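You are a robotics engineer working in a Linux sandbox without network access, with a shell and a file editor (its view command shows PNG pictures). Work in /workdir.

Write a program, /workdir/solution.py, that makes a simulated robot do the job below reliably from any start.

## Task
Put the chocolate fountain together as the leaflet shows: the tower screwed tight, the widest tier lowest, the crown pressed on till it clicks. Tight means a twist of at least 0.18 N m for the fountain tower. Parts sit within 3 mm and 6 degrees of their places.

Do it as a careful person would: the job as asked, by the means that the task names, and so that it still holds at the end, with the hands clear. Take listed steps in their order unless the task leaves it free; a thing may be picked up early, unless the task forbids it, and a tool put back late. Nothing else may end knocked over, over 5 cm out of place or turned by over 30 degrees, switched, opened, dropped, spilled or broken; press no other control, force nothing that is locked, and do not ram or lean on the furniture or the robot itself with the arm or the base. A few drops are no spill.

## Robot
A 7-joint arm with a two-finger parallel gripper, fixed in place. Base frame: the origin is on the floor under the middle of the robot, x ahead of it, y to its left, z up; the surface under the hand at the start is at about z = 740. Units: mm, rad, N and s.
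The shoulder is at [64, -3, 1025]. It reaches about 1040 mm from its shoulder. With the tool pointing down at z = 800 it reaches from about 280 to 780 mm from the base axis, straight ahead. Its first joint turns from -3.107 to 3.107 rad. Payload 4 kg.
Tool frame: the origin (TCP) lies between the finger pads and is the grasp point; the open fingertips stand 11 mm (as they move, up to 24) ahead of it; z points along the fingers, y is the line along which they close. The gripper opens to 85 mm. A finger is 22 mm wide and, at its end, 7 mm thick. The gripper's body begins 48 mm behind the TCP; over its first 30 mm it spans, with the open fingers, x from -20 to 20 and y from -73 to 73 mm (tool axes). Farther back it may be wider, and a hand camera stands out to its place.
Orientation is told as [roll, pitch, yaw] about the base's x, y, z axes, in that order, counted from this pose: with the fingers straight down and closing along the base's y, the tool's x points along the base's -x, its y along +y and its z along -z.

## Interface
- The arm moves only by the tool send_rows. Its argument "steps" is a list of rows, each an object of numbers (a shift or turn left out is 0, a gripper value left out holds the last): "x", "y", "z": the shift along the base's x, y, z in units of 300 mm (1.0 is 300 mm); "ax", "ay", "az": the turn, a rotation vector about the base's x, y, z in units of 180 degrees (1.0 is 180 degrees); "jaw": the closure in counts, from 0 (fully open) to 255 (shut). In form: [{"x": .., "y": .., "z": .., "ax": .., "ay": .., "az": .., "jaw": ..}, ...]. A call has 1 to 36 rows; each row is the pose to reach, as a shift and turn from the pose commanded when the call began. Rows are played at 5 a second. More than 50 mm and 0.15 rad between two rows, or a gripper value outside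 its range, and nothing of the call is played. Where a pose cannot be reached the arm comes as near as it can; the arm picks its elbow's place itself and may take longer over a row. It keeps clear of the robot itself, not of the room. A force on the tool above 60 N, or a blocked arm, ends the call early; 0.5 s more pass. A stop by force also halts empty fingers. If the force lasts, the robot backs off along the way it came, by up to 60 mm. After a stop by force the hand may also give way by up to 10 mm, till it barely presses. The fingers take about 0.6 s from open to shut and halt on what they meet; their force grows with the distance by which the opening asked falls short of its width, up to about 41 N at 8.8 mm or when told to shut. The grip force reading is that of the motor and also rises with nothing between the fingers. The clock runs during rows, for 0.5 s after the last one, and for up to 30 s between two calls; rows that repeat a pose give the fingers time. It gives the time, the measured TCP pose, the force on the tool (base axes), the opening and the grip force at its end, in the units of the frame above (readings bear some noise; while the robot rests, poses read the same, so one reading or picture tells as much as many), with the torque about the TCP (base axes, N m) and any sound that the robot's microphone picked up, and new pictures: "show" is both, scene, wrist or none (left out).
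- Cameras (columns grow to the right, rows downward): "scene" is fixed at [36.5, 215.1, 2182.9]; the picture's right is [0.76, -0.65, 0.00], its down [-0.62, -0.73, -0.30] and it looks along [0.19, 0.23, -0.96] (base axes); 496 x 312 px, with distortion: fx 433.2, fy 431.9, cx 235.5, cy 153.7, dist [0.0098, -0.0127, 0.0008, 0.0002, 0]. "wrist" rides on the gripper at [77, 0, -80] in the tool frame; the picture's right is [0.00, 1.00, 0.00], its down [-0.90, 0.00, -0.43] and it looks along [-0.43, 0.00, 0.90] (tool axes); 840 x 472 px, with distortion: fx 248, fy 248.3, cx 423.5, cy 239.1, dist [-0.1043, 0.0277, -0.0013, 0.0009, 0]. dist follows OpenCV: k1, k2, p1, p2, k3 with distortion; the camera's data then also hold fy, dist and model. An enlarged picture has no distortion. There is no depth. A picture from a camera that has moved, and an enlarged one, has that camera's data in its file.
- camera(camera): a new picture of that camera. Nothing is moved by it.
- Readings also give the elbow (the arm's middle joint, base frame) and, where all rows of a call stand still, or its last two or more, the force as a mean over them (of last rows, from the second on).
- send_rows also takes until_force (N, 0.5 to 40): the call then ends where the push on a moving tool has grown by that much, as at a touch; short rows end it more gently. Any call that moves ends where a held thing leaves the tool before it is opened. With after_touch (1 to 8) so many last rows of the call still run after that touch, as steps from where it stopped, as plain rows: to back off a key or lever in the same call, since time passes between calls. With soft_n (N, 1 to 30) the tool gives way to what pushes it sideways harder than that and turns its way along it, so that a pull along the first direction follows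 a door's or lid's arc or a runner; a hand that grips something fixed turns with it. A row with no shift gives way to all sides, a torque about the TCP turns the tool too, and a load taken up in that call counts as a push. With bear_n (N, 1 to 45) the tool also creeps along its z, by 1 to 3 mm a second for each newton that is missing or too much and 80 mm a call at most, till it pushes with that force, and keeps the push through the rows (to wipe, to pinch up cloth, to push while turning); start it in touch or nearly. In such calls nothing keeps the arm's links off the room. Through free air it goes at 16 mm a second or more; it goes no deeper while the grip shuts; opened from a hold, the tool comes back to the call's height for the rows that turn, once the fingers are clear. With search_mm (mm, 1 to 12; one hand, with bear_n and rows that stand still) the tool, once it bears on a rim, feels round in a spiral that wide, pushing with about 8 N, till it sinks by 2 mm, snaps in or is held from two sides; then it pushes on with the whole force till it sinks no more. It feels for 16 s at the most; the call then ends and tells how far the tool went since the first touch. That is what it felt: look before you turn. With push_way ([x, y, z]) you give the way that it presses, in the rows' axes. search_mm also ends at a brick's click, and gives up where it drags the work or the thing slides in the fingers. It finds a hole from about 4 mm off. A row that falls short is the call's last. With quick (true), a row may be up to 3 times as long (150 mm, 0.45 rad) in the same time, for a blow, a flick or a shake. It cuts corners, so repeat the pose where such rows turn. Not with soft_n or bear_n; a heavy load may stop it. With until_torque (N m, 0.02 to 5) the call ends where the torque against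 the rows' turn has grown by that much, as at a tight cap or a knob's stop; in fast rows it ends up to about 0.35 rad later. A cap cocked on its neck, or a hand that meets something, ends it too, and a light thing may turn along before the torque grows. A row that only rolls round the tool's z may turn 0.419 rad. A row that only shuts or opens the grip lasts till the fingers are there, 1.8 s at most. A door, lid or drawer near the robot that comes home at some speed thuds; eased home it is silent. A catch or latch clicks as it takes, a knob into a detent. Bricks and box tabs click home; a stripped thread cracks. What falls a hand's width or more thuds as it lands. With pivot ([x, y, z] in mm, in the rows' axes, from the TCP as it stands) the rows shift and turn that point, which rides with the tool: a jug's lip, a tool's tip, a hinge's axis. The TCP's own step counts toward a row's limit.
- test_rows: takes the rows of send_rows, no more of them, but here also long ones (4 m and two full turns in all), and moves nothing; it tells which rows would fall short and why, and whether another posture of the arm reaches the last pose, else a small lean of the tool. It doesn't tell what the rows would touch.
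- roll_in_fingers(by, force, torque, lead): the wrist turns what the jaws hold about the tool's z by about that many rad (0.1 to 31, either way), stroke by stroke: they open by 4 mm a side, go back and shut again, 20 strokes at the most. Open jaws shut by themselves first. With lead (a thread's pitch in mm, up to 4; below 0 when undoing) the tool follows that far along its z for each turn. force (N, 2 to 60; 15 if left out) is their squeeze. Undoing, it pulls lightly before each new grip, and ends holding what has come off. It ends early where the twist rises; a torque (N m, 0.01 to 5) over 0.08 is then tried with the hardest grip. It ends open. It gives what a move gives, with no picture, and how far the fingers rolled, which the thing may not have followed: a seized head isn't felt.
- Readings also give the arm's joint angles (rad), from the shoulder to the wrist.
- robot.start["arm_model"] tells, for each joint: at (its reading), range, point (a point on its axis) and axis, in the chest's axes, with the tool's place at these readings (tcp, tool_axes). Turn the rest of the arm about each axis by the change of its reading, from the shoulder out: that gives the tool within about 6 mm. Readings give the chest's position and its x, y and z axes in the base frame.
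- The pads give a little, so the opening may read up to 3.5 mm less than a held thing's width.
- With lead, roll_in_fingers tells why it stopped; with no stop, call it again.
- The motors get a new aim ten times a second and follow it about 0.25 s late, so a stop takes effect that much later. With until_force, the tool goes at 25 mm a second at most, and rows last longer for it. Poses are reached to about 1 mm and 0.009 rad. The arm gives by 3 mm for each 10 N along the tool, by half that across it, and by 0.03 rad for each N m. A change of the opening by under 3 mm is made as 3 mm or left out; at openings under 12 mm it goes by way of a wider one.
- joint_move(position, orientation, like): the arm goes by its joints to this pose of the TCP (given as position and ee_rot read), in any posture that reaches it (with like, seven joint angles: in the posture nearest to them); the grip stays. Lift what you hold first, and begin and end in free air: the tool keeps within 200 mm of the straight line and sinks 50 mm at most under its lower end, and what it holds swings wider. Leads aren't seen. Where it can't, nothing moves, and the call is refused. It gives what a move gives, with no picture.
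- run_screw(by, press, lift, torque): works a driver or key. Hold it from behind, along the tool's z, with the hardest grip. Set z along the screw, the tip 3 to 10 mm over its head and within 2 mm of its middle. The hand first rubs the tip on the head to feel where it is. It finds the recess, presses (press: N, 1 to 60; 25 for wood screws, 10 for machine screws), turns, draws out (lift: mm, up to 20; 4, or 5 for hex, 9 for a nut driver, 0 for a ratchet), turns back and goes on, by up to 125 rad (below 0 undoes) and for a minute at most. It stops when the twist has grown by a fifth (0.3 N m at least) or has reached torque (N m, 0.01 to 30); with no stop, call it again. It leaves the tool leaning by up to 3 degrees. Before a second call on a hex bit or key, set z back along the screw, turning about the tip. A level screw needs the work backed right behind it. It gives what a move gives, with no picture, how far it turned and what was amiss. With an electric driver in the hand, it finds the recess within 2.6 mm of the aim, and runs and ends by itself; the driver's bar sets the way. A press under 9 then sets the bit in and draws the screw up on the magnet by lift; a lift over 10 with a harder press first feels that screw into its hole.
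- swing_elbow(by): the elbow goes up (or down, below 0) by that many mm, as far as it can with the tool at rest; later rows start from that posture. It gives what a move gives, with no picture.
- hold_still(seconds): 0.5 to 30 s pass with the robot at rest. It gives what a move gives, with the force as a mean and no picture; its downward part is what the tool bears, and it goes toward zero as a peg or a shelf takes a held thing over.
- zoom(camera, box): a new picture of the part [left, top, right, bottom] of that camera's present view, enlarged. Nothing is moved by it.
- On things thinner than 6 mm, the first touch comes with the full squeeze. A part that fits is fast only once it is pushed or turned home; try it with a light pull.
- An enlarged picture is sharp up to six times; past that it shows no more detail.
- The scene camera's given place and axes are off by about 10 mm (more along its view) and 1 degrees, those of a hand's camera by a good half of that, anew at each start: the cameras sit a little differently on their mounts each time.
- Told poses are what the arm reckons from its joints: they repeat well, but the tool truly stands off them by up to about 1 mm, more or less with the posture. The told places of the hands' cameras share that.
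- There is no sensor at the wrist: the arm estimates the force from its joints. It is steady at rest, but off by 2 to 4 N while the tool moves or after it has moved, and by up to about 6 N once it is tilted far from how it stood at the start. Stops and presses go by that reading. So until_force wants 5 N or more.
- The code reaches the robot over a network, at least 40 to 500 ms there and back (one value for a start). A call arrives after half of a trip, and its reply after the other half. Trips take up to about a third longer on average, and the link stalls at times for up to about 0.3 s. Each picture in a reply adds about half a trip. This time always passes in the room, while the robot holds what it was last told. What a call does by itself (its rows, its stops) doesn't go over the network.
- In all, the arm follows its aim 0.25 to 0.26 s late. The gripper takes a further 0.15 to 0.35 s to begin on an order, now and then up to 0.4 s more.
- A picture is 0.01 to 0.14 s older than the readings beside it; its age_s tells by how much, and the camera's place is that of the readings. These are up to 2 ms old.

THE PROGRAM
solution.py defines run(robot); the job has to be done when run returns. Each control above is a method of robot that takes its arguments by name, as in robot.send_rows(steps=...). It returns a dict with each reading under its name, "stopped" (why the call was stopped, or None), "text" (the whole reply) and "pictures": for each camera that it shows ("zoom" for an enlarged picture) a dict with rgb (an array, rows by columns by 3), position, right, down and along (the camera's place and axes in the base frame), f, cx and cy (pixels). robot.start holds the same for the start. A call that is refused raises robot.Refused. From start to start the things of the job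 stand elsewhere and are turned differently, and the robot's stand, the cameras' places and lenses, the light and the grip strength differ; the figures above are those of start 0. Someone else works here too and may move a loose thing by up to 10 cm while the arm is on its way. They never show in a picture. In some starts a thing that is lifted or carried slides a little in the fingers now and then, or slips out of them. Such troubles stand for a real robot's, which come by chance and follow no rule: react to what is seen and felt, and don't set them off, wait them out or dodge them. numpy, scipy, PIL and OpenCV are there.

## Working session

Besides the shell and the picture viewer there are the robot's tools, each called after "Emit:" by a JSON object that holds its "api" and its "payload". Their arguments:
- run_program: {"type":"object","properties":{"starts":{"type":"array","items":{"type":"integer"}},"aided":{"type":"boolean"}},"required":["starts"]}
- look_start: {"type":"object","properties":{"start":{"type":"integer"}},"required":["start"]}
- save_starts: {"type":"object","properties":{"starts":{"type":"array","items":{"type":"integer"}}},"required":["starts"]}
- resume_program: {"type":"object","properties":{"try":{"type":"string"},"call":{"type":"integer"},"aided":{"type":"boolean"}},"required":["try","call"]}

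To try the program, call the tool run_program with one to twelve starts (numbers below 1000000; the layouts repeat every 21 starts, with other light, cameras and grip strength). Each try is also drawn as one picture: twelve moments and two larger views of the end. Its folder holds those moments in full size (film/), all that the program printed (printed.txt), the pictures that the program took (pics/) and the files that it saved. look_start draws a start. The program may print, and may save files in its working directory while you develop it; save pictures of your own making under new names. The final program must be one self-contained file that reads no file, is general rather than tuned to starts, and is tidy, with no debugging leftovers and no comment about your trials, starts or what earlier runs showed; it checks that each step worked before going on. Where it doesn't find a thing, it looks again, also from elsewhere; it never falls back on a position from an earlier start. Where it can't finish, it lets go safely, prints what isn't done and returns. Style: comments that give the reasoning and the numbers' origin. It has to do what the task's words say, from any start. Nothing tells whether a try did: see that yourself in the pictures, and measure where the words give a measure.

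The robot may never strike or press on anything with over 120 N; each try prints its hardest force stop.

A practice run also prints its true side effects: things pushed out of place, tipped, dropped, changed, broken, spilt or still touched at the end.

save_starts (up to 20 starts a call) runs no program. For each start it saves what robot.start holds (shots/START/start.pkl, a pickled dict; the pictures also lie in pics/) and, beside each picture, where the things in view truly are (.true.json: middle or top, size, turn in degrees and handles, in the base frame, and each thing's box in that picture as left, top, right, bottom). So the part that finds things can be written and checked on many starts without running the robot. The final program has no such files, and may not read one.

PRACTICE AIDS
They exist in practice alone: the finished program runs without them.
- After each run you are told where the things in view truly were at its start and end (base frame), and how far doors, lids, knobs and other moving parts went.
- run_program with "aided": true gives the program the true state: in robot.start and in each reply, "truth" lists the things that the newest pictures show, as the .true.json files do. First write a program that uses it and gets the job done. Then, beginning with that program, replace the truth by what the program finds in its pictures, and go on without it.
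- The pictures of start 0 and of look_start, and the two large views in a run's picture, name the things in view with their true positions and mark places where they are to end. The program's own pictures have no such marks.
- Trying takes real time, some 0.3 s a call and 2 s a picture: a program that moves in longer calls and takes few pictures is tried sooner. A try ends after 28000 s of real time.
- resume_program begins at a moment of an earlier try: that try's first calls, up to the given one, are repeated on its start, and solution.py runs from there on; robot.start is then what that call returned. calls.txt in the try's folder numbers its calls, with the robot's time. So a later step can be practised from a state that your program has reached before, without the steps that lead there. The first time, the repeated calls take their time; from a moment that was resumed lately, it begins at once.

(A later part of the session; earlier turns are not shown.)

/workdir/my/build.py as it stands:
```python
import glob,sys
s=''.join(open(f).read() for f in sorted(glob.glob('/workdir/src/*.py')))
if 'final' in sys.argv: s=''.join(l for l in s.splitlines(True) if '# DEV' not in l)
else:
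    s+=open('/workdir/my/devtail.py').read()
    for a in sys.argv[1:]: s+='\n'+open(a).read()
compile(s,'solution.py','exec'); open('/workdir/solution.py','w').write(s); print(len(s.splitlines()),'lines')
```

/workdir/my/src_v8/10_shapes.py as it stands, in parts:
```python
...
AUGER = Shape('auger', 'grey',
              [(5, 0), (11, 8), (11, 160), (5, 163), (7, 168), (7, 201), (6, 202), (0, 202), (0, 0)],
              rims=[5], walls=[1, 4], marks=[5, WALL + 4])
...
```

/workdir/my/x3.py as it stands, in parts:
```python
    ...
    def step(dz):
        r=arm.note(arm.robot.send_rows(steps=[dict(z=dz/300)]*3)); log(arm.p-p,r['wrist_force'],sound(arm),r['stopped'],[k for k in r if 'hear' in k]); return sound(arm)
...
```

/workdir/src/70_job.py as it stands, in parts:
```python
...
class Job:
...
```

Emit:
{"api": "run_program", "payload": {"starts": [82,85,91,86,47,77], "aided": true}}

```text
start 82: the program ran to its end; ended at 52 s after 25 calls; force stops 0; side effects: none; picture: runs/044_start82/film.png
truly, at the start (base frame, mm): fountain motor middle [337.0, 539.0, 806.0], turned 145.0 degrees; fountain bowl middle [114.0, 723.0, 773.0], turned -45.0 degrees; sealing ring middle [263.0, 653.0, 763.0], turned -45.0 degrees; spiral auger middle [523.0, 390.0, 853.0], turned -45.0 degrees; widest tier middle [86.0, 531.0, 770.0], turned -45.0 degrees; spacer sleeve middle [408.0, 421.0, 763.0], turned -134.0 degrees; wide tier middle [333.0, 237.0, 769.0], turned -44.0 degrees; spacer sleeve middle [389.0, 136.0, 763.0], turned -172.0 degrees; narrow tier middle [-80.0, 669.0, 768.0], turned 142.0 degrees; spacer sleeve middle [431.0, 313.0, 763.0], turned 127.0 degrees; narrowest tier middle [575.0, 186.0, 764.0], turned -45.0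 degrees; fountain tower middle [508.0, 512.0, 767.0], turned 97.0 degrees; fountain crown middle [267.0, 377.0, 766.0], turned 12.0 degrees
truly, at the end (base frame, mm): fountain motor middle [337.0, 539.0, 806.0], turned 145.0 degrees; fountain bowl middle [114.0, 723.0, 773.0], turned -45.0 degrees; sealing ring middle [263.0, 653.0, 763.0], turned -45.0 degrees; spiral auger middle [523.0, 390.0, 853.0], turned -45.0 degrees; widest tier middle [86.0, 531.0, 770.0], turned -45.0 degrees; spacer sleeve middle [408.0, 421.0, 763.0], turned -134.0 degrees; wide tier middle [333.0, 237.0, 769.0], turned -44.0 degrees; spacer sleeve middle [389.0, 136.0, 763.0], turned -172.0 degrees; narrow tier middle [-80.0, 669.0, 768.0], turned 142.0 degrees; spacer sleeve middle [431.0, 313.0, 763.0], turned 127.0 degrees; narrowest tier middle [575.0, 186.0, 764.0], turned -45.0 degrees; fountain tower middle [508.0, 512.0, 767.0], turned 97.0 degrees; fountain crown middle [267.0, 377.0, 766.0], turned 12.0 degrees; fountain board middle [275.0, 473.0, 766.0], turned -45.0 degrees; fountain leaflet middle [367.0, 862.0, 873.0], turned -41.0 degrees
Setback: none, fine 52.0

start 85: the program ran to its end; ended at 57 s after 28 calls; force stops 0; side effects: none; picture: runs/044_start85/film.png
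truly, at the start (base frame, mm): fountain motor middle [221.0, 472.0, 806.0], turned 143.0 degrees; fountain bowl middle [125.0, 779.0, 773.0], turned -45.0 degrees; sealing ring middle [273.0, 708.0, 763.0], turned -45.0 degrees; spiral auger middle [530.0, 441.0, 853.0], turned -45.0 degrees; widest tier middle [95.0, 587.0, 770.0], turned -45.0 degrees; spacer sleeve middle [370.0, 505.0, 763.0], turned 128.0 degrees; wide tier middle [338.0, 267.0, 769.0], turned -56.0 degrees; spacer sleeve middle [569.0, 230.0, 758.0], turned -20.0 degrees; narrow tier middle [-51.0, 684.0, 768.0], turned -133.0 degrees; spacer sleeve middle [592.0, 423.0, 763.0], turned 151.0 degrees; narrowest tier middle [463.0, 204.0, 767.0], turned 152.0 degrees; fountain tower middle [454.0, 448.0, 772.0], turned -63.0 degrees; fountain crown middle [680.0, 359.0, 762.0], turned 36.0 degrees
truly, at the end (base frame, mm): fountain motor middle [221.0, 472.0, 806.0], turned 143.0 degrees; fountain bowl middle [125.0, 779.0, 773.0], turned -45.0 degrees; sealing ring middle [273.0, 708.0, 763.0], turned -45.0 degrees; spiral auger middle [530.0, 441.0, 853.0], turned -45.0 degrees; widest tier middle [95.0, 587.0, 770.0], turned -45.0 degrees; spacer sleeve middle [370.0, 505.0, 763.0], turned 128.0 degrees; wide tier middle [338.0, 267.0, 769.0], turned -56.0 degrees; spacer sleeve middle [569.0, 230.0, 758.0], turned -20.0 degrees; narrow tier middle [-51.0, 684.0, 768.0], turned -133.0 degrees; spacer sleeve middle [592.0, 423.0, 763.0], turned 151.0 degrees; narrowest tier middle [463.0, 204.0, 767.0], turned 152.0 degrees; fountain tower middle [454.0, 448.0, 772.0], turned -63.0 degrees; fountain crown middle [680.0, 359.0, 762.0], turned 36.0 degrees; fountain board middle [283.0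, 527.0, 766.0], turned -45.0 degrees
Setback: none, fine 56.8

start 91: the program ran to its end; ended at 68 s after 29 calls; force stops 0; side effects: none; picture: runs/044_start91/film.png
truly, at the start (base frame, mm): fountain motor middle [221.0, 425.0, 806.0], turned -45.0 degrees; fountain bowl middle [77.0, 691.0, 773.0], turned -45.0 degrees; sealing ring middle [226.0, 619.0, 763.0], turned -45.0 degrees; spiral auger middle [483.0, 353.0, 853.0], turned -45.0 degrees; widest tier middle [47.0, 498.0, 770.0], turned -45.0 degrees; spacer sleeve middle [391.0, 318.0, 763.0], turned -75.0 degrees; wide tier middle [292.0, 228.0, 769.0], turned 145.0 degrees; spacer sleeve middle [375.0, 458.0, 763.0], turned 71.0 degrees; narrow tier middle [-122.0, 647.0, 768.0], turned -135.0 degrees; spacer sleeve middle [578.0, 194.0, 758.0], turned 177.0 degrees; narrowest tier middle [411.0, 139.0, 767.0], turned 103.0 degrees; fountain tower middle [542.0, 377.0, 768.0], turned 155.0 degrees; fountain crown middle [630.0, 271.0, 762.0], turned 69.0 degrees
truly, at the end (base frame, mm): fountain motor middle [221.0, 425.0, 806.0], turned -45.0 degrees; fountain bowl middle [77.0, 691.0, 773.0], turned -45.0 degrees; sealing ring middle [226.0, 619.0, 763.0], turned -45.0 degrees; spiral auger middle [483.0, 353.0, 853.0], turned -45.0 degrees; widest tier middle [47.0, 498.0, 770.0], turned -45.0 degrees; spacer sleeve middle [391.0, 318.0, 763.0], turned -75.0 degrees; wide tier middle [292.0, 228.0, 769.0], turned 145.0 degrees; spacer sleeve middle [375.0, 458.0, 763.0], turned 71.0 degrees; narrow tier middle [-122.0, 647.0, 768.0], turned -135.0 degrees; spacer sleeve middle [578.0, 194.0, 758.0], turned 177.0 degrees; narrowest tier middle [411.0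, 139.0, 767.0], turned 103.0 degrees; fountain tower middle [542.0, 377.0, 768.0], turned 155.0 degrees; fountain crown middle [630.0, 271.0, 762.0], turned 69.0 degrees; fountain board middle [236.0, 439.0, 766.0], turned -45.0 degrees
Setback: none, fine 67.6

start 86: the program ran to its end; ended at 53 s after 26 calls; force stops 0; side effects: none; picture: runs/044_start86/film.png
truly, at the start (base frame, mm): fountain motor middle [291.0, 476.0, 806.0], turned -131.0 degrees; fountain bowl middle [164.0, 754.0, 773.0], turned -45.0 degrees; sealing ring middle [313.0, 683.0, 763.0], turned -45.0 degrees; spiral auger middle [570.0, 418.0, 853.0], turned -45.0 degrees; widest tier middle [134.0, 562.0, 770.0], turned -45.0 degrees; spacer sleeve middle [462.0, 144.0, 763.0], turned -138.0 degrees; wide tier middle [582.0, 224.0, 769.0], turned 59.0 degrees; spacer sleeve middle [688.0, 396.0, 758.0], turned -171.0 degrees; narrow tier middle [-51.0, 679.0, 766.0], turned -40.0 degrees; spacer sleeve middle [440.0, 540.0, 763.0], turned -79.0 degrees; narrowest tier middle [708.0, 293.0, 763.0], turned 53.0 degrees; fountain tower middle [360.0, 587.0, 772.0], turned -176.0 degrees; fountain crown middle [413.0, 277.0, 766.0], turned -179.0 degrees
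truly, at the end (base frame, mm): fountain motor middle [291.0, 476.0, 806.0], turned -131.0 degrees; fountain bowl middle [164.0, 754.0, 773.0], turned -45.0 degrees; sealing ring middle [313.0, 683.0, 763.0], turned -45.0 degrees; spiral auger middle [570.0, 418.0, 853.0], turned -45.0 degrees; widest tier middle [134.0, 562.0, 770.0], turned -45.0 degrees; spacer sleeve middle [462.0, 144.0, 763.0], turned -138.0 degrees; wide tier middle [582.0, 224.0, 769.0], turned 59.0 degrees; spacer sleeve middle [688.0, 396.0, 758.0], turned -171.0 degrees; narrow tier middle [-51.0, 679.0, 766.0], turned -40.0 degrees; spacer sleeve middle [440.0, 540.0, 763.0], turned -79.0 degrees; narrowest tier middle [708.0, 293.0, 763.0], turned 53.0 degrees; fountain tower middle [360.0, 587.0, 772.0], turned -176.0 degrees; fountain crown middle [413.0, 277.0, 766.0], turned -179.0 degrees; fountain board middle [323.0, 503.0, 766.0], turned -45.0 degrees
Setback: none, fine 52.8

start 47: the program ran to its end; ended at 60 s after 28 calls; force stops 0; side effects: none; picture: runs/044_start47/film.png
truly, at the start (base frame, mm): fountain motor middle [241.0, 421.0, 806.0], turned -45.0 degrees; fountain bowl middle [96.0, 686.0, 773.0], turned -45.0 degrees; sealing ring middle [244.0, 615.0, 763.0], turned -45.0 degrees; spiral auger middle [502.0, 350.0, 853.0], turned -45.0 degrees; widest tier middle [66.0, 494.0, 770.0], turned -45.0 degrees; spacer sleeve middle [396.0, 529.0, 763.0], turned -146.0 degrees; wide tier middle [332.0, 210.0, 769.0], turned -73.0 degrees; spacer sleeve middle [169.0, 321.0, 763.0], turned -152.0 degrees; narrow tier middle [-96.0, 627.0, 768.0], turned -63.0 degrees; spacer sleeve middle [551.0, 191.0, 763.0], turned -51.0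 degrees; narrowest tier middle [416.0, 96.0, 767.0], turned -112.0 degrees; fountain tower middle [189.0, 559.0, 772.0], turned -7.0 degrees; fountain crown middle [593.0, 326.0, 766.0], turned 31.0 degrees
truly, at the end (base frame, mm): fountain motor middle [241.0, 421.0, 806.0], turned -45.0 degrees; fountain bowl middle [96.0, 686.0, 773.0], turned -45.0 degrees; sealing ring middle [244.0, 615.0, 763.0], turned -45.0 degrees; spiral auger middle [502.0, 350.0, 853.0], turned -45.0 degrees; widest tier middle [66.0, 494.0, 770.0], turned -45.0 degrees; spacer sleeve middle [396.0, 529.0, 763.0], turned -146.0 degrees; wide tier middle [332.0, 210.0, 769.0], turned -73.0 degrees; spacer sleeve middle [169.0, 321.0, 763.0], turned -152.0 degrees; narrow tier middle [-96.0, 627.0, 768.0], turned -63.0 degrees; narrowest tier middle [416.0, 96.0, 767.0], turned -112.0 degrees; fountain tower middle [189.0, 559.0, 772.0], turned -7.0 degrees; fountain crown middle [593.0, 326.0, 766.0], turned 31.0 degrees; fountain board middle [255.0, 435.0, 766.0], turned -45.0 degrees
Setback: none, fine 59.4

start 77: the program ran to its end; ended at 57 s after 28 calls; force stops 0; side effects: none; picture: runs/044_start77/film.png
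truly, at the start (base frame, mm): fountain motor middle [183.0, 463.0, 806.0], turned -45.0 degrees; fountain bowl middle [38.0, 728.0, 773.0], turned -45.0 degrees; sealing ring middle [187.0, 658.0, 763.0], turned -45.0 degrees; spiral auger middle [445.0, 393.0, 853.0], turned -45.0 degrees; widest tier middle [9.0, 536.0, 770.0], turned -45.0 degrees; spacer sleeve middle [272.0, 563.0, 763.0], turned 106.0 degrees; wide tier middle [251.0, 283.0, 769.0], turned -45.0 degrees; spacer sleeve middle [144.0, 332.0, 763.0], turned -153.0 degrees; narrow tier middle [-189.0, 657.0, 764.0], turned -143.0 degrees; spacer sleeve middle [392.0, 120.0, 763.0], turned -84.0 degrees; narrowest tier middle [332.0, 180.0, 767.0], turned -45.0 degrees; fountain tower middle [481.0, 203.0, 770.0], turned -107.0 degrees; fountain crown middle [376.0, 409.0, 766.0], turned -52.0 degrees; fountain board middle [198.0, 477.0, 766.0], turned -45.0 degrees
truly, at the end (base frame, mm): fountain motor middle [183.0, 463.0, 806.0], turned -45.0 degrees; fountain bowl middle [38.0, 728.0, 773.0], turned -45.0 degrees; sealing ring middle [187.0, 658.0, 763.0], turned -45.0 degrees; spiral auger middle [445.0, 393.0, 853.0], turned -45.0 degrees; widest tier middle [9.0, 536.0, 770.0], turned -45.0 degrees; spacer sleeve middle [272.0, 563.0, 763.0], turned 106.0 degrees; wide tier middle [251.0, 283.0, 769.0], turned -45.0 degrees; spacer sleeve middle [144.0, 332.0, 763.0], turned -153.0 degrees; narrow tier middle [-189.0, 657.0, 764.0], turned -143.0 degrees; spacer sleeve middle [392.0, 120.0, 763.0], turned -84.0 degrees; narrowest tier middle [332.0, 180.0, 767.0], turned -45.0 degrees; fountain tower middle [481.0, 203.0, 770.0], turned -107.0 degrees; fountain crown middle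 [376.0, 409.0, 766.0], turned -52.0 degrees; fountain board middle [198.0, 477.0, 766.0], turned -45.0 degrees
Setback: none, fine 56.4
```

```bash
cd /workdir; for d in runs/044_*; do echo "== $d"; grep -E "REFUSED|SWING|^in |calibrated|no way" $d/log.txt | cut -c1-150; done; cat my/res.py; echo /workdir/runs/043_start85/state_220.pkl > my/resume.txt; cat > my/stop_after.py <<'EOF'

_conf=Job.confirm
def _c(self,step):
    r=_conf(self,step)
    if r: self.steps=[]
    return r
Job.confirm=_c
EOF
python3 my/build.py my/res.py my/stop_after.py
```

```text
== runs/044_start47
in [ 257.7  238.5 1173.9] [-1.8  -0.   -2.6   1.44 -0.    1.69 -2.45] [45.0, 10.0, 1446.1]
calibrated 0.88 [-2.86 -2.11  2.84] [-0.59 -0.09  0.5 ] [240.39 421.   752.  ]
== runs/044_start77
in [ 280.7  231.6 1173.7] [ 1.24  0.    0.44  1.45 -0.    1.69  1.73] [67.0, 1.9, 1445.9]
no way to see [ 172.94  352.76 1185.72]
calibrated 0.88 [ 6.44 -0.19 -4.88] [ 0.32  0.35 -0.12] [183.85 463.61 752.  ]
== runs/044_start82
in [ 257.3  237.2 1174.2] [-1.68 -0.   -2.48  1.44  0.    1.69 -2.54] [44.0, 8.1, 1446.0]
calibrated 0.86 [ 3.69 -0.96 -2.39] [-0.09  0.18  0.14] [336.65 539.11 752.  ]
== runs/044_start85
in [ 257.7  237.  1173.7] [-1.64 -0.   -2.44  1.45 -0.    1.69 -2.53] [43.7, 6.9, 1445.9]
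calibrated 3.51 [-2.64  2.59 -1.36] [-0.19 -0.76 -0.18] [219.81 471.47 752.  ]
== runs/044_start86
in [ 258.1  238.5 1173.9] [-1.77 -0.01 -2.56  1.44 -0.    1.69 -2.36] [45.1, 9.9, 1446.0]
calibrated 0.5 [-4.13  0.2  -0.11] [-0.21 -0.37 -0.31] [289.93 476.57 752.  ]
== runs/044_start91
in [ 257.1  238.2 1174.1] [-1.74 -0.01 -2.54  1.44 -0.    1.69 -2.35] [43.9, 8.9, 1445.9]
calibrated 1.24 [-3.03 -0.74  6.52] [-0.08  0.11  0.07] [221.02 424.71 752.  ]
def run(robot):
    job=restore(robot,open('/workdir/my/resume.txt').read().strip())
    job.run()
2141 lines
```

Emit:
{"api": "resume_program", "payload": {"try": "043_start85", "call": 220, "aided": true}}

```text
start 85: the program ran to its end; ended at 648 s after 148 calls; force stops 0; side effects: none; picture: runs/045_start85/film.png
truly, at the start (base frame, mm): fountain motor middle [221.0, 472.0, 806.0], turned 143.0 degrees; fountain bowl middle [125.0, 779.0, 773.0], turned -45.0 degrees; sealing ring middle [273.0, 708.0, 763.0], turned -45.0 degrees; spiral auger middle [530.0, 441.0, 853.0], turned -45.0 degrees; widest tier middle [95.0, 587.0, 770.0], turned -45.0 degrees; spacer sleeve middle [370.0, 505.0, 763.0], turned 128.0 degrees; wide tier middle [338.0, 267.0, 769.0], turned -56.0 degrees; spacer sleeve middle [569.0, 230.0, 758.0], turned -20.0 degrees; narrow tier middle [-51.0, 684.0, 768.0], turned -133.0 degrees; spacer sleeve middle [592.0, 423.0, 763.0], turned 151.0 degrees; narrowest tier middle [463.0, 204.0, 767.0], turned 152.0 degrees; fountain tower middle [454.0, 448.0, 772.0], turned -63.0 degrees; fountain crown middle [680.0, 359.0, 762.0], turned 36.0 degrees
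truly, at the end (base frame, mm): fountain motor middle [221.0, 472.0, 806.0], turned 143.0 degrees; fountain bowl middle [176.0, 637.0, 773.0], turned -56.0 degrees; sealing ring middle [291.0, 579.0, 755.0], turned -38.0 degrees; spiral auger middle [401.0, 448.0, 763.0], turned -14.0 degrees; widest tier middle [48.0, 533.0, 770.0], turned -45.0 degrees; spacer sleeve middle [368.0, 504.0, 763.0], turned 129.0 degrees; wide tier middle [338.0, 267.0, 769.0], turned -56.0 degrees; spacer sleeve middle [570.0, 230.0, 758.0], turned -20.0 degrees; narrow tier middle [-51.0, 684.0, 768.0], turned -133.0 degrees; spacer sleeve middle [592.0, 423.0, 763.0], turned 151.0 degrees; narrowest tier middle [463.0, 204.0, 767.0], turned 152.0 degrees; fountain tower middle [91.0, 588.0, 773.0], turned 37.0 degrees; fountain crown middle [681.0, 359.0, 762.0], turned 37.0 degrees; fountain board middle [283.0, 527.0, 766.0], turned -45.0 degrees
Setback: the motor is not to be seen.
Setback: the motor is not to be seen.
Setback: the motor is not to be seen.
Setback: the motor is not to be seen.
Setback: the motor is not to be seen.
Setback: the motor is not to be seen.
Setback: the motor is not to be seen.
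Setback: the motor is not to be seen.
Setback: the motor is not to be seen.
Setback: the motor is not to be seen.
Setback: the motor is not to be seen.
Setback: the motor is not to be seen.
Not done: auger, widest tier, spacer sleeve, wide tier, spacer sleeve, narrow tier, spacer sleeve, narrowest tier, crown
```

```bash
cd /workdir; grep calibrated runs/043_start85/log.txt; cat > my/cfg.py <<'EOF'
SALT=4; SPAN=(0.03,0.4); CHANCE={None:0.0,AUGER:1.0}
EOF
cat > my/stop_after.py <<'EOF'

_conf=Job.confirm
def _c(self,step):
    r=_conf(self,step)
    if r and step.shape is AUGER: self.steps=[]
    return r
Job.confirm=_c
EOF
python3 my/build.py my/cfg.py my/drop.py my/stop_after.py
```

```text
calibrated 4.06 [-1.69  2.55 -1.01] [-0.18 -0.95 -0.2 ] [219.91 471.56 752.  ]
2172 lines
```

Emit:
{"api": "run_program", "payload": {"starts": [84,85,90,93,94,95,96,97], "aided": true}}

```text
start 84: the program ran to its end; ended at 598 s after 254 calls; force stops 0; side effects: none; picture: runs/046_start84/film.png
truly, at the start (base frame, mm): fountain motor middle [261.0, 524.0, 806.0], turned -45.0 degrees; fountain bowl middle [114.0, 788.0, 773.0], turned -45.0 degrees; sealing ring middle [263.0, 719.0, 763.0], turned -45.0 degrees; spiral auger middle [523.0, 456.0, 853.0], turned -45.0 degrees; widest tier middle [85.0, 596.0, 770.0], turned -45.0 degrees; spacer sleeve middle [226.0, 380.0, 763.0], turned 138.0 degrees; wide tier middle [329.0, 345.0, 769.0], turned -45.0 degrees; spacer sleeve middle [611.0, 320.0, 763.0], turned -144.0 degrees; narrow tier middle [-34.0, 688.0, 768.0], turned -45.0 degrees; spacer sleeve middle [543.0, 357.0, 763.0], turned -42.0 degrees; narrowest tier middle [411.0, 243.0, 767.0], turned -45.0 degrees; fountain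 tower middle [429.0, 514.0, 772.0], turned -118.0 degrees; fountain crown middle [496.0, 197.0, 766.0], turned -34.0 degrees; fountain board middle [275.0, 539.0, 766.0], turned -45.0 degrees
truly, at the end (base frame, mm): fountain motor middle [261.0, 524.0, 806.0], turned -45.0 degrees; fountain bowl middle [261.0, 524.0, 858.0], turned -16.0 degrees; sealing ring middle [261.0, 525.0, 844.0], turned -51.0 degrees; spiral auger middle [261.0, 525.0, 961.0], turned -17.0 degrees; widest tier middle [85.0, 596.0, 770.0], turned -45.0 degrees; spacer sleeve middle [226.0, 380.0, 763.0], turned 138.0 degrees; wide tier middle [326.0, 342.0, 769.0], turned -46.0 degrees; spacer sleeve middle [611.0, 320.0, 763.0], turned -144.0 degrees; narrow tier middle [-34.0, 688.0, 768.0], turned -45.0 degrees; spacer sleeve middle [543.0, 357.0, 763.0], turned -42.0 degrees; narrowest tier middle [411.0, 243.0, 767.0], turned -45.0 degrees; fountain tower middle [261.0, 524.0, 943.0], turned -13.0 degrees; fountain crown middle [496.0, 197.0, 766.0], turned -34.0 degrees; fountain board middle [275.0, 539.0, 766.0], turned -45.0 degrees
Setback: practice drop of the auger.
Setback: the auger is no longer where it was.
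The fountain is together.

start 85: the program ran to its end; ended at 535 s after 227 calls; force stops 0; side effects: none; picture: runs/046_start85/film.png
truly, at the start (base frame, mm): fountain motor middle [221.0, 472.0, 806.0], turned 143.0 degrees; fountain bowl middle [125.0, 779.0, 773.0], turned -45.0 degrees; sealing ring middle [273.0, 708.0, 763.0], turned -45.0 degrees; spiral auger middle [530.0, 441.0, 853.0], turned -45.0 degrees; widest tier middle [95.0, 587.0, 770.0], turned -45.0 degrees; spacer sleeve middle [370.0, 505.0, 763.0], turned 128.0 degrees; wide tier middle [338.0, 267.0, 769.0], turned -56.0 degrees; spacer sleeve middle [569.0, 230.0, 758.0], turned -20.0 degrees; narrow tier middle [-51.0, 684.0, 768.0], turned -133.0 degrees; spacer sleeve middle [592.0, 423.0, 763.0], turned 151.0 degrees; narrowest tier middle [463.0, 204.0, 767.0], turned 152.0 degrees; fountain tower middle [454.0, 448.0, 772.0], turned -63.0 degrees; fountain crown middle [680.0, 359.0, 762.0], turned 36.0 degrees
truly, at the end (base frame, mm): fountain motor middle [218.0, 472.0, 806.0], turned 140.0 degrees; fountain bowl middle [218.0, 472.0, 858.0], turned -11.0 degrees; sealing ring middle [218.0, 472.0, 844.0], turned -12.0 degrees; spiral auger middle [218.0, 473.0, 961.0], turned -43.0 degrees; widest tier middle [95.0, 587.0, 770.0], turned -45.0 degrees; spacer sleeve middle [368.0, 504.0, 763.0], turned 129.0 degrees; wide tier middle [338.0, 267.0, 769.0], turned -56.0 degrees; spacer sleeve middle [570.0, 230.0, 758.0], turned -20.0 degrees; narrow tier middle [-51.0, 684.0, 768.0], turned -133.0 degrees; spacer sleeve middle [592.0, 423.0, 763.0], turned 151.0 degrees; narrowest tier middle [463.0, 204.0, 767.0], turned 152.0 degrees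; fountain tower middle [218.0, 472.0, 943.0], turned -71.0 degrees; fountain crown middle [681.0, 359.0, 762.0], turned 37.0 degrees; fountain board middle [283.0, 527.0, 766.0], turned -45.0 degrees
Setback: practice drop of the auger.
The fountain is together.

start 90: the program ran to its end; ended at 485 s after 215 calls; force stops 0; side effects: none; picture: runs/046_start90/film.png
truly, at the start (base frame, mm): fountain motor middle [282.0, 509.0, 806.0], turned -46.0 degrees; fountain bowl middle [140.0, 776.0, 773.0], turned -46.0 degrees; sealing ring middle [288.0, 704.0, 763.0], turned -46.0 degrees; spiral auger middle [543.0, 435.0, 853.0], turned -46.0 degrees; widest tier middle [108.0, 584.0, 770.0], turned -46.0 degrees; spacer sleeve middle [591.0, 483.0, 758.0], turned -7.0 degrees; wide tier middle [347.0, 328.0, 769.0], turned -46.0 degrees; spacer sleeve middle [516.0, 164.0, 759.0], turned -62.0 degrees; narrow tier middle [-19.0, 720.0, 768.0], turned -133.0 degrees; spacer sleeve middle [610.0, 314.0, 763.0], turned -145.0 degrees; narrowest tier middle [401.0, 185.0, 767.0], turned -133.0 degrees; fountain tower middle [511.0, 540.0, 769.0], turned 20.0 degrees; fountain crown middle [636.0, 413.0, 766.0], turned -75.0 degrees; fountain board middle [296.0, 523.0, 766.0], turned -46.0 degrees
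truly, at the end (base frame, mm): fountain motor middle [282.0, 509.0, 806.0], turned -46.0 degrees; fountain bowl middle [282.0, 509.0, 858.0], turned -27.0 degrees; sealing ring middle [282.0, 509.0, 844.0], turned -59.0 degrees; spiral auger middle [282.0, 510.0, 961.0], turned 119.0 degrees; widest tier middle [108.0, 584.0, 770.0], turned -46.0 degrees; spacer sleeve middle [591.0, 483.0, 758.0], turned -7.0 degrees; wide tier middle [347.0, 328.0, 769.0], turned -46.0 degrees; spacer sleeve middle [516.0, 164.0, 759.0], turned -62.0 degrees; narrow tier middle [-19.0, 720.0, 768.0], turned -133.0 degrees; spacer sleeve middle [610.0, 314.0, 763.0], turned -145.0 degrees; narrowest tier middle [401.0, 185.0, 767.0], turned -133.0 degrees; fountain tower middle [282.0, 509.0, 943.0], turned -62.0 degrees; fountain crown middle [636.0, 413.0, 766.0], turned -75.0 degrees; fountain board middle [296.0, 523.0, 766.0], turned -46.0 degrees
Setback: practice drop of the auger.
The fountain is together.

start 93: the program ran to its end; ended at 490 s after 207 calls; force stops 0; side effects: none; picture: runs/046_start93/film.png
truly, at the start (base frame, mm): fountain motor middle [560.0, 195.0, 806.0], turned -91.0 degrees; fountain bowl middle [650.0, 484.0, 773.0], turned -91.0 degrees; sealing ring middle [702.0, 328.0, 763.0], turned -91.0 degrees; spiral auger middle [690.0, -42.0, 853.0], turned -91.0 degrees; widest tier middle [491.0, 372.0, 770.0], turned -91.0 degrees; spacer sleeve middle [727.0, 144.0, 763.0], turned 90.0 degrees; wide tier middle [476.0, 22.0, 769.0], turned -91.0 degrees; spacer sleeve middle [668.0, -218.0, 759.0], turned 141.0 degrees; narrow tier middle [476.0, 522.0, 768.0], turned -91.0 degrees; spacer sleeve middle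 [514.0, -84.0, 763.0], turned 43.0 degrees; narrowest tier middle [559.0, -217.0, 764.0], turned 38.0 degrees; fountain tower middle [725.0, 19.0, 848.0], turned -65.0 degrees; fountain crown middle [642.0, 24.0, 766.0], turned 14.0 degrees; fountain board middle [580.0, 195.0, 766.0], turned -91.0 degrees
truly, at the end (base frame, mm): fountain motor middle [559.0, 195.0, 806.0], turned -91.0 degrees; fountain bowl middle [559.0, 195.0, 858.0], turned -121.0 degrees; sealing ring middle [559.0, 195.0, 844.0], turned -107.0 degrees; spiral auger middle [559.0, 194.0, 961.0], turned -120.0 degrees; widest tier middle [491.0, 372.0, 770.0], turned -91.0 degrees; spacer sleeve middle [727.0, 144.0, 763.0], turned 90.0 degrees; wide tier middle [476.0, 22.0, 769.0], turned -91.0 degrees; spacer sleeve middle [668.0, -218.0, 759.0], turned 141.0 degrees; narrow tier middle [476.0, 522.0, 768.0], turned -91.0 degrees; spacer sleeve middle [514.0, -84.0, 763.0], turned 43.0 degrees; narrowest tier middle [559.0, -218.0, 764.0], turned 38.0 degrees; fountain tower middle [559.0, 195.0, 943.0], turned -57.0 degrees; fountain crown middle [642.0, 24.0, 766.0], turned 14.0 degrees; fountain board middle [580.0, 195.0, 766.0], turned -91.0 degrees
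Setback: practice drop of the auger.
The fountain is together.

start 94: the program ran to its end; ended at 538 s after 220 calls; force stops 0; side effects: none; picture: runs/046_start94/film.png
truly, at the start (base frame, mm): fountain motor middle [238.0, 486.0, 806.0], turned -45.0 degrees; fountain bowl middle [93.0, 752.0, 773.0], turned -45.0 degrees; sealing ring middle [241.0, 681.0, 763.0], turned -45.0 degrees; spiral auger middle [499.0, 416.0, 853.0], turned -45.0 degrees; widest tier middle [63.0, 559.0, 770.0], turned -45.0 degrees; spacer sleeve middle [363.0, 554.0, 763.0], turned 25.0 degrees; wide tier middle [555.0, 252.0, 769.0], turned -158.0 degrees; spacer sleeve middle [385.0, 439.0, 763.0], turned -103.0 degrees; narrow tier middle [-74.0, 636.0, 768.0], turned 45.0 degrees; spacer sleeve middle [484.0, 152.0, 759.0], turned -44.0 degrees; narrowest tier middle [386.0, 204.0, 767.0], turned -45.0 degrees; fountain tower middle [460.0, 359.0, 772.0], turned 72.0 degrees; fountain crown middle [625.0, 397.0, 760.0], turned 28.0 degrees; fountain board middle [252.0, 501.0, 766.0], turned -45.0 degrees
truly, at the end (base frame, mm): fountain motor middle [238.0, 487.0, 806.0], turned -45.0 degrees; fountain bowl middle [238.0, 486.0, 858.0], turned -23.0 degrees; sealing ring middle [238.0, 486.0, 844.0], turned -59.0 degrees; spiral auger middle [236.0, 487.0, 961.0], turned -130.0 degrees; widest tier middle [63.0, 559.0, 770.0], turned -45.0 degrees; spacer sleeve middle [363.0, 554.0, 763.0], turned 25.0 degrees; wide tier middle [555.0, 252.0, 769.0], turned -158.0 degrees; spacer sleeve middle [385.0, 439.0, 763.0], turned -103.0 degrees; narrow tier middle [-74.0, 636.0, 768.0], turned 45.0 degrees; spacer sleeve middle [484.0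, 152.0, 759.0], turned -44.0 degrees; narrowest tier middle [386.0, 204.0, 767.0], turned -45.0 degrees; fountain tower middle [238.0, 487.0, 943.0], turned -152.0 degrees; fountain crown middle [625.0, 397.0, 760.0], turned 28.0 degrees; fountain board middle [252.0, 501.0, 766.0], turned -45.0 degrees
Setback: practice drop of the auger.
The fountain is together.

start 95: the program ran to its end; ended at 1100 s after 415 calls; force stops 0; side effects: none; picture: runs/046_start95/film.png
truly, at the start (base frame, mm): fountain motor middle [346.0, 365.0, 806.0], turned -45.0 degrees; fountain bowl middle [201.0, 630.0, 773.0], turned -45.0 degrees; sealing ring middle [349.0, 560.0, 763.0], turned -45.0 degrees; spiral auger middle [608.0, 295.0, 853.0], turned -45.0 degrees; widest tier middle [143.0, 419.0, 770.0], turned 48.0 degrees; spacer sleeve middle [652.0, 154.0, 763.0], turned 123.0 degrees; wide tier middle [414.0, 185.0, 769.0], turned -45.0 degrees; spacer sleeve middle [232.0, 291.0, 763.0], turned 152.0 degrees; narrow tier middle [-7.0, 563.0, 768.0], turned -73.0 degrees; spacer sleeve middle [543.0, 23.0, 763.0], turned -103.0 degrees; narrowest tier middle [495.0, 83.0, 767.0], turned -45.0 degrees; fountain tower middle [422.0, 501.0, 772.0], turned 116.0 degrees; fountain crown middle [754.0, 239.0, 763.0], turned 31.0 degrees
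truly, at the end (base frame, mm): fountain motor middle [346.0, 365.0, 806.0], turned -45.0 degrees; fountain bowl middle [346.0, 365.0, 858.0], turned -76.0 degrees; sealing ring middle [346.0, 365.0, 844.0], turned -58.0 degrees; spiral auger middle [347.0, 366.0, 961.0], turned 35.0 degrees; widest tier middle [143.0, 419.0, 770.0], turned 48.0 degrees; spacer sleeve middle [652.0, 154.0, 763.0], turned 123.0 degrees; wide tier middle [414.0, 185.0, 769.0], turned -45.0 degrees; spacer sleeve middle [232.0, 291.0, 763.0], turned 152.0 degrees; narrow tier middle [-7.0, 563.0, 768.0], turned -73.0 degrees; spacer sleeve middle [543.0, 23.0, 763.0], turned -103.0 degrees; narrowest tier middle [495.0, 82.0, 767.0], turned -45.0 degrees; fountain tower middle [346.0, 365.0, 943.0], turned -74.0 degrees; fountain crown middle [755.0, 240.0, 763.0], turned 31.0 degrees; fountain board middle [360.0, 379.0, 766.0], turned -45.0 degrees
Setback: practice drop of the auger.
Setback: the auger has moved.
Setback: the auger does not go down to its seat.
Setback: the auger is no longer where it was.
Setback: the auger is no longer where it was.
Setback: the auger is no longer where it was.
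Setback: the auger is no longer where it was.
Setback: the auger is no longer where it was.
The fountain is together.

start 96: the program ran to its end; ended at 484 s after 214 calls; force stops 0; side effects: none; picture: runs/046_start96/film.png
truly, at the start (base frame, mm): fountain motor middle [347.0, 371.0, 806.0], turned -45.0 degrees; fountain bowl middle [202.0, 636.0, 773.0], turned -45.0 degrees; sealing ring middle [350.0, 565.0, 763.0], turned -45.0 degrees; spiral auger middle [608.0, 300.0, 853.0], turned -45.0 degrees; widest tier middle [136.0, 422.0, 770.0], turned 58.0 degrees; spacer sleeve middle [270.0, 283.0, 763.0], turned -55.0 degrees; wide tier middle [413.0, 191.0, 769.0], turned -45.0 degrees; spacer sleeve middle [483.0, 265.0, 763.0], turned 176.0 degrees; narrow tier middle [-7.0, 573.0, 768.0], turned 59.0 degrees; spacer sleeve middle [701.0, 265.0, 763.0], turned 122.0 degrees; narrowest tier middle [489.0, 39.0, 767.0], turned -96.0 degrees; fountain tower middle [542.0, 116.0, 773.0], turned 152.0 degrees; fountain crown middle [650.0, 357.0, 761.0], turned 36.0 degrees
truly, at the end (base frame, mm): fountain motor middle [348.0, 371.0, 806.0], turned -47.0 degrees; fountain bowl middle [348.0, 371.0, 858.0], turned -106.0 degrees; sealing ring middle [348.0, 371.0, 844.0], turned -67.0 degrees; spiral auger middle [348.0, 372.0, 961.0], turned -25.0 degrees; widest tier middle [136.0, 422.0, 770.0], turned 58.0 degrees; spacer sleeve middle [270.0, 283.0, 763.0], turned -55.0 degrees; wide tier middle [413.0, 191.0, 769.0], turned -45.0 degrees; spacer sleeve middle [483.0, 265.0, 763.0], turned 176.0 degrees; narrow tier middle [-7.0, 573.0, 768.0], turned 59.0 degrees; spacer sleeve middle [701.0, 266.0, 763.0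], turned 122.0 degrees; narrowest tier middle [489.0, 39.0, 767.0], turned -96.0 degrees; fountain tower middle [348.0, 371.0, 943.0], turned -77.0 degrees; fountain crown middle [651.0, 357.0, 761.0], turned 36.0 degrees; fountain board middle [361.0, 385.0, 766.0], turned -45.0 degrees
Setback: practice drop of the auger.
The fountain is together.

start 97: the program crashed; ended at 853 s after 323 calls; force stops 0; side effects: none; picture: runs/046_start97/film.png
truly, at the start (base frame, mm): fountain motor middle [314.0, 392.0, 806.0], turned 46.0 degrees; fountain bowl middle [126.0, 632.0, 773.0], turned -43.0 degrees; sealing ring middle [276.0, 565.0, 763.0], turned -43.0 degrees; spiral auger middle [542.0, 307.0, 853.0], turned -43.0 degrees; widest tier middle [102.0, 439.0, 770.0], turned -43.0 degrees; spacer sleeve middle [516.0, 260.0, 763.0], turned 136.0 degrees; wide tier middle [287.0, 204.0, 769.0], turned -126.0 degrees; spacer sleeve middle [501.0, 29.0, 763.0], turned -149.0 degrees; narrow tier middle [-66.0, 523.0, 768.0], turned 52.0 degrees; spacer sleeve middle [437.0, 302.0, 763.0], turned -26.0 degrees; narrowest tier middle [434.0, 92.0, 767.0], turned -43.0 degrees; fountain tower middle [625.0, 253.0, 769.0], turned 132.0 degrees; fountain crown middle [593.0, 109.0, 763.0], turned -92.0 degrees; fountain board middle [292.0, 385.0, 766.0], turned -43.0 degrees
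truly, at the end (base frame, mm): fountain motor middle [314.0, 392.0, 806.0], turned 46.0 degrees; fountain bowl middle [314.0, 392.0, 858.0], turned -45.0 degrees; sealing ring middle [314.0, 393.0, 844.0], turned -53.0 degrees; spiral auger middle [382.0, 255.0, 763.0], turned -108.0 degrees; widest tier middle [102.0, 439.0, 770.0], turned -43.0 degrees; spacer sleeve middle [516.0, 260.0, 763.0], turned 136.0 degrees; wide tier middle [286.0, 203.0, 769.0], turned -126.0 degrees; spacer sleeve middle [501.0, 29.0, 763.0], turned -149.0 degrees; narrow tier middle [-66.0, 523.0, 768.0], turned 52.0 degrees; spacer sleeve middle [511.0, 180.0, 763.0], turned -24.0 degrees; narrowest tier middle [434.0, 92.0, 767.0], turned -43.0 degrees; fountain tower middle [314.0, 392.0, 943.0], turned 161.0 degrees; fountain crown middle [594.0, 109.0, 763.0], turned -92.0 degrees; fountain board middle [292.0, 385.0, 766.0], turned -43.0 degrees
Setback: the arm fell short on its way (the held thing left the tool; the commanded pose is now the measured one).
Setback: practice drop of the auger.
Setback: the auger is no longer where it was.
Setback: the auger is not in the fingers.
Setback: there is no room to grip the auger.
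Setback: the auger is no longer where it was.
Setback: the auger is no longer where it was.
Traceback (most recent call last):
  File "solution.py", line 2129, in run
    def run(robot): _run(Counter(robot))
                    ~~~~^^^^^^^^^^^^^^^^
  File "solution.py", line 2068, in run
    Job(robot).run()
    ~~~~~~~~~~~~~~^^
  File "solution.py", line 2032, in run
    self.take_stock(tries)
    ~~~~~~~~~~~~~~~^^^^^^^
  File "solution.py", line 2011, in take_stock
    missing = scout.find_parts(views, wanted, least)
  File "solution.py", line 1537, in find_parts
    found = search.find(shape, [UP, *heading(np.arange(24 * lying) * np.pi / 24)], number,
  File "solution.py", line 811, in find
    odd = [seen for seen in map(self.tinted, self.rummage(shape)) if self.merit(seen) > least + 0.13]
                                             ~~~~~~~~~~~~^^^^^^^
  File "solution.py", line 885, in rummage
    fits.append(best_fit(body, views, self.known, (5, 5, 5), 0.1, tries=4))
                ~~~~~~~~^^^^^^^^^^^^^^^^^^^^^^^^^^^^^^^^^^^^^^^^^^^^^^^^^^
  File "solution.py", line 477, in best_fit
    best = max(best, fit(start, views, others, slack, lean, axes, guess), key=merit)
                     ~~~^^^^^^^^^^^^^^^^^^^^^^^^^^^^^^^^^^^^^^^^^^^^^^^^
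  File "solution.py", line 453, in fit
    shown = len(found[view][0]) / len(body.outline(view.eye, 72)[0])
            ~~~~~~~~~~~~~~~~~~~~^~~~~~~~~~~~~~~~~~~~~~~~~~~~~~~~~~~~
ZeroDivisionError: division by zero
```

```bash
cd /workdir; for s in 95 97; do echo "=== $s"; grep -A200 "DROP auger" runs/046_start$s/log.txt | grep -v -E "TRUTH fountain motor|^stack|missing \[\]|rummage|vantage" | cut -c1-150 | grep -v "^    \[dbg.*\(held\|guide\)" | head -95; done
```

```text
=== 95
DROP auger at [584.35 296.04 978.78] frac 0.17 motor [345.65 365.47 752.  ]
LANDED spiral auger [460.0, 264.0, 763.0] [748.0, 778.0] tilt 90
Setback: practice drop of the auger.
  TRUTH spiral auger [460.0, 264.0, 763.0] [748.0, 778.0] tilt 90 yaw -79.0
== checkpoint 165 auger t=424 real 346
  found auger foot [558.7 284.1 762.7] tilt 87.6 az -168 0.8
    [dbg 032 survey]
== checkpoint 177 auger t=446 real 366
grip auger True 7.52 tilt 75.0 [-191.43    0.     69.37] open 32
  seen auger foot [557.6 283.6 764.3] tilt 89.4 az -168 moved [-1.4   0.18 -1.44] 0.7 0.73 1.0
    [dbg 033 take]
Setback: the auger has moved.
  TRUTH spiral auger [460.0, 264.0, 763.0] [748.0, 778.0] tilt 90 yaw -79.0
== checkpoint 184 auger t=467 real 378
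grip auger False 4.06 tilt 90.0 [-100.      0.     17.81] open 40
  seen auger foot [558.3 283.7 765. ] tilt 90.3 az -169 moved [ 0.61  0.51 -0.9 ] 0.69 0.87 1.0
    [dbg 034 take]
  seen auger foot [557.9 283.8 764.9] tilt 90.6 az -169 moved [-0.4   0.21 -0.61] 0.71 0.85 1.0
    [dbg 035 take]
  gap 21.6 32.7 [1.2, 1.1, -0.5]
  lifted [-0.11  1.32 61.93]
  held [ 1.3   0.89 -1.72] [-0.   -0.6   0.01] y 0.3 -0.0 0.65 0.78
  route 2 [1.   1.18 0.04 1.24 1.91 0.84 0.89]
  held [-0.06 -0.05 -0.18] [-0.    0.08  0.04] y 0.31 -0.0 0.71 0.82
  touch stopped in row 14: the force on the tool [ 0.02 -1.55 16.24] [0.8, -0.7, 1.4] [-0.67, 0.24, 0.07]
  touch stopped in row 4: the force on the tool  [-0.18 -0.55 17.74] [1.0, 0.5, 0.8] [-0.24, 0.01, 0.11]
  down stopped in row 4: the force on [-0.18 -0.55 39.74]
== checkpoint 204 auger t=514 real 413
grip auger True 1.4 tilt 75.0 [-188.81    0.     63.67] open 32
  seen auger foot [608.3 295.  752.6] tilt 0.1 az 152 moved [ 1.51 -0.94  0.64] 0.77 0.76 0.46
    [dbg 038 take]
  seen auger foot [607.4 292.9 752.6] tilt 0.7 az 72 moved [-0.47 -0.93 -0.03] 0.79 0.76 0.58
    [dbg 039 take]
  gap 13.6 33.2 [1.2, 1.6, 3.4]
  lifted [-0.31 -1.44 62.36]
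  held [-1.43 -0.08 -2.09] [ 0.07 -1.16  0.25] y 0.01 0.01 0.83 0.79
  route 1 [0.25 0.49 0.05 0.36 0.74 0.87 0.76]
  held [-1.96  0.25 -2.51] [ 0.01 -1.35  0.  ] y 0.27 0.01 0.73 0.67
  route 1 [0.21 0.07 0.03 0.12 0.66 0.29 0.3 ]
  guide [0.03 0.17 1.06] 0.91 0.91
  route 1 [0.25 0.13 0.06 0.08 0.48 0.61 0.07]
  held [-2.61  3.96  0.25] [-0.29  0.08 -1.31] y 1.87 -0.01 0.78 0.71
  touch stopped in row 12: the force on the tool [ 0.11 -0.75 13.79] [0.7, 1.4, 0.3] [0.11, 0.07, 0.56]
  touch stopped in row 3: the force on the tool  [-0.19 -0.05 13.69] [2.4, 0.4, -1.6] [0.25, 0.08, 0.69]
  down stopped in row 3: the force on [ -0.19  -0.05 177.19]
  part off [ -0.04   0.84 177.26] tilt 0.25
  held [-0. -0.  0.] [-0.  0. -0.] y 1.87 -0.01 0.75 0.67
  touch stopped in row 11: the force on the tool [ 0.   -0.35 13.79] [1.7, 0.8, 0.9] [0.03, 0.23, 0.65]
  touch stopped in row 4: the force on the tool  [-0.3  -0.65 13.79] [1.6, 1.0, 0.6] [0.06, 0.23, 0.63]
  down stopped in row 4: the force on [ -0.3   -0.65 177.29]
  search None [ 1.5   4.45 97.59]
  touch stopped in row 11: the force on the tool [-1.8   1.7   9.09] [-0.9, 0.5, 0.0] [0.01, -0.18, 0.29]
  down stopped in row 11: the force o [-1.8   1.7   3.09]
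  part off [-4.46 22.39  5.12] tilt 4.74
  wider 0.5 0.6
  held [0.2  1.37 1.46] [-0.06  0.62 -0.3 ] y 2.7 -0.02 0.5 0.6
  touch stopped in row 26: the force on the tool [-0.81  1.42 30.46] [0.1, 1.8, 0.1] [0.41, 0.14, 0.44]
  touch stopped in row 12: the force on the tool [ 0.09  1.12 15.06] [-1.2, 3.1, -0.8] [0.4, 0.11, 0.38]
  touch stopped in row 5: the force on the tool  [ 0.39 -0.18 12.76] [0.3, 2.4, 0.2] [0.22, 0.04, 0.37]
  touch stopped in row 5: the force on the tool  [ 0.79  0.72 10.66] [0.6, 2.4, 0.0] [0.26, 0.07, 0.43]
  touch stopped in row 4: the force on the tool  [ 0.69  0.02 10.16] [0.6, 3.6, -1.1] [0.25, 0.12, 0.53]
  down stopped in row 4: the force on [ 0.69  0.02 24.16]
  NOTE 631.6 None stopped in row 5: it sank and bears again, or is held from two sides; the commanded pose is now the measured one [ 348.   365.1 1060
  search stopped in row 5: it sank and bears again, or is held from two sides; the commanded pose is now the measured one [-0.21 14.92 -2.84]
  down NO TOUCH [-0.2   0.4  -3.64]
  part off [ 3.72 36.47 -0.95] tilt 6.06
Setback: the auger does not go down to its seat.
  TRUTH spiral auger [335.0, 444.0, 1191.0] [1112.0, 1269.0] tilt 47 yaw -180.0
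== checkpoint 250 auger t=642 real 517
  route 1 [0.1  0.24 0.15 0.22 0.87 0.78 0.68]
  route 1 [1.11 0.34 0.82 0.73 5.05 0.56 4.66]
  route 2 [0.9  0.74 1.08 0.44 1.29 0.33 2.37]
  wider 0.49 0.55
  held [-0.75 -0.97 -1.54] [ 0.1  -0.87  0.48] y 2.58 -0.01 0.49 0.6
  down NO TOUCH [-0.25  0.18 -5.35]
  NOTE 705.0 thud None [597.2 310.9 950.8] 28.4
== checkpoint 279 auger t=707 real 559
grip auger True 2.14 tilt 75.0 [-188.81    0.     63.67] open 32
  seen auger foot [607.1 297.4 751.8] tilt 2.7 az -156 moved [-3.72 -0.99 -0.34] 0.18 0.18 0.42
    [dbg 047 take]
Setback: the auger is no longer where it was.
  TRUTH spiral auger [677.0, 218.0, 779.0] [741.0, 817.0] tilt 76 yaw 44.0
== checkpoint 288 auger t=725 real 568
  found auger foot [769.8  95.2 760.1] tilt 87.5 az 125 0.6
    [dbg 048 survey]
== checkpoint 300 auger t=749 real 582
grip auger True 2.81 tilt 75.0 [-187.56    0.     68.33] open 32
  seen auger foot [777.6 104.7 757. ] tilt 85.1 az 132 moved [-1.37  1.92  0.98] 0.35 0.3 1.0
    [dbg 049 take]
Setback: the auger is no longer where it was.
  TRUTH spiral auger [677.0, 218.0, 779.0] [741.0, 817.0] tilt 76 yaw 44.0
== checkpoint 307 auger t=769 real 590
  found auger foot [740.3 134.1 771.2] tilt 91.2 az 125 0.53
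    [dbg 050 survey]
== checkpoint 318 auger t=789 real 628
=== 97
DROP auger at [508.33 311.51 967.3 ] frac 0.09 motor [313.84 391.77 752.  ]
LANDED spiral auger [382.0, 255.0, 763.0] [750.0, 777.0] tilt 90
Setback: practice drop of the auger.
  TRUTH spiral auger [382.0, 255.0, 763.0] [750.0, 777.0] tilt 90 yaw -108.0
== checkpoint 191 auger t=489 real 393
  found auger foot [475.6 225.3 783. ] tilt 96.9 az 162 0.81
    [dbg 036 survey]
== checkpoint 205 auger t=517 real 411
grip auger False 5.51 tilt 75.0 [-62.79   0.    29.63] open 40
  seen auger foot [475.1 224.7 784.1] tilt 97.3 az 162 moved [-0.18 -0.02  0.31] 0.48 0.48 0.67
    [dbg 037 take]
Setback: the auger is no longer where it was.
  TRUTH spiral auger [382.0, 255.0, 763.0] [750.0, 777.0] tilt 90 yaw -108.0
== checkpoint 213 auger t=551 real 432
  found auger foot [300.1 708.9 767.2] tilt 95.9 az -42 0.59
    [dbg 038 survey]
== checkpoint 227 auger t=580 real 451
grip auger False 12.63 tilt 90.0 [-30.     0.    17.81] open 40
  seen auger foot [301.  710.2 765.4] tilt 94.8 az -42 moved [1.47 1.6  0.04] 0.58 0.58 0.57
    [dbg 039 take]
  seen auger foot [301.5 711.  764.2] tilt 94.2 az -43 moved [ 0.08  0.17 -0.2 ] 0.59 0.59 0.57
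    [dbg 040 take]
  touch stopped in row 8: the force on the tool  [-2.06 -0.83  3.37] [0.4, -0.7, 1.2] [0.04, 0.16, 0.09]
  gap 0.0 20.7 [0.0, -0.7, 2.2]
Setback: the auger is not in the fingers.
  TRUTH spiral auger [382.0, 255.0, 763.0] [750.0, 777.0] tilt 90 yaw -108.0
== checkpoint 240 auger t=619 real 471
  found auger foot [408.  236.7 953.2] tilt 172.4 az 119 0.99
    [dbg 041 survey]
== checkpoint 254 auger t=647 real 517
grip spacer sleeve False 1.6 tilt -15.0 [ 5.17  0.   30.25] open 60
  seen spacer sleeve foot [436.  300.  751.8] tilt 1.6 az -4 moved [-0.45 -1.42  0.98] 0.78 0.82 1.0
    [dbg 042 take]
  seen spacer sleeve foot [436.  300.1 751.7] tilt 1.6 az -12 moved [-0.02  0.09 -0.06] 0.76 0.82 1.0
    [dbg 043 take]
  gap 41.9 29.3 [-0.5, 0.7, 1.5]
  lifted [-0.35 -6.09 37.21]
  held [-0.68  0.4   0.98] [-0.58  2.42  0.14] y 0.8 -0.01 0.74 0.79
  route 1 [0.23 0.13 0.02 0.17 0.07 0.26 0.26]
  held [-0.  0. -0.] [ 0.  0. -0.] y 0.8 -0.01 0.74 0.84
  touch stopped in row 14: the force on the tool [-0.47  0.06  4.9 ] [-1.9, 0.8, 1.1] [-0.27, -0.32, 0.16]
  down stopped in row 14: the force o [-0.47  0.06 -1.1 ]
== checkpoint 272 auger t=717 real 556
Setback: there is no room to grip the auger.
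  TRUTH spiral auger [382.0, 255.0, 763.0] [750.0, 777.0] tilt 90 yaw -108.0
== checkpoint 273 auger t=717 real 562
  found auger foot [265.6 294.4 781.4] tilt 96.6 az -16 0.6
    [dbg 046 survey]
== checkpoint 285 auger t=741 real 575
grip auger False 4.07 tilt 60.0 [-86.6    0.    67.81] open 40
  seen auger foot [267.1 299.8 779.6] tilt 95.7 az -19 moved [-0.14 -0.2  -0.17] 0.3 0.22 0.74
    [dbg 047 take]
Setback: the auger is no longer where it was.
  TRUTH spiral auger [382.0, 255.0, 763.0] [750.0, 777.0] tilt 90 yaw -108.0
== checkpoint 292 auger t=764 real 590
  found auger foot [527.9 212.2 763.9] tilt 88.3 az 161 0.58
    [dbg 048 survey]
== checkpoint 304 auger t=786 real 629
grip auger True 10.7 tilt 90.0 [-193.      0.     18.08] open 23
  seen auger foot [524.1 209.9 761.1] tilt 87.6 az 162 moved [-4.13 -3.5  -1.39] 0.47 0.52 1.0
    [dbg 049 take]
Setback: the auger is no longer where it was.
  TRUTH spiral auger [382.0, 255.0, 763.0] [750.0, 777.0] tilt 90 yaw -108.0
== checkpoint 311 auger t=829 real 645
```

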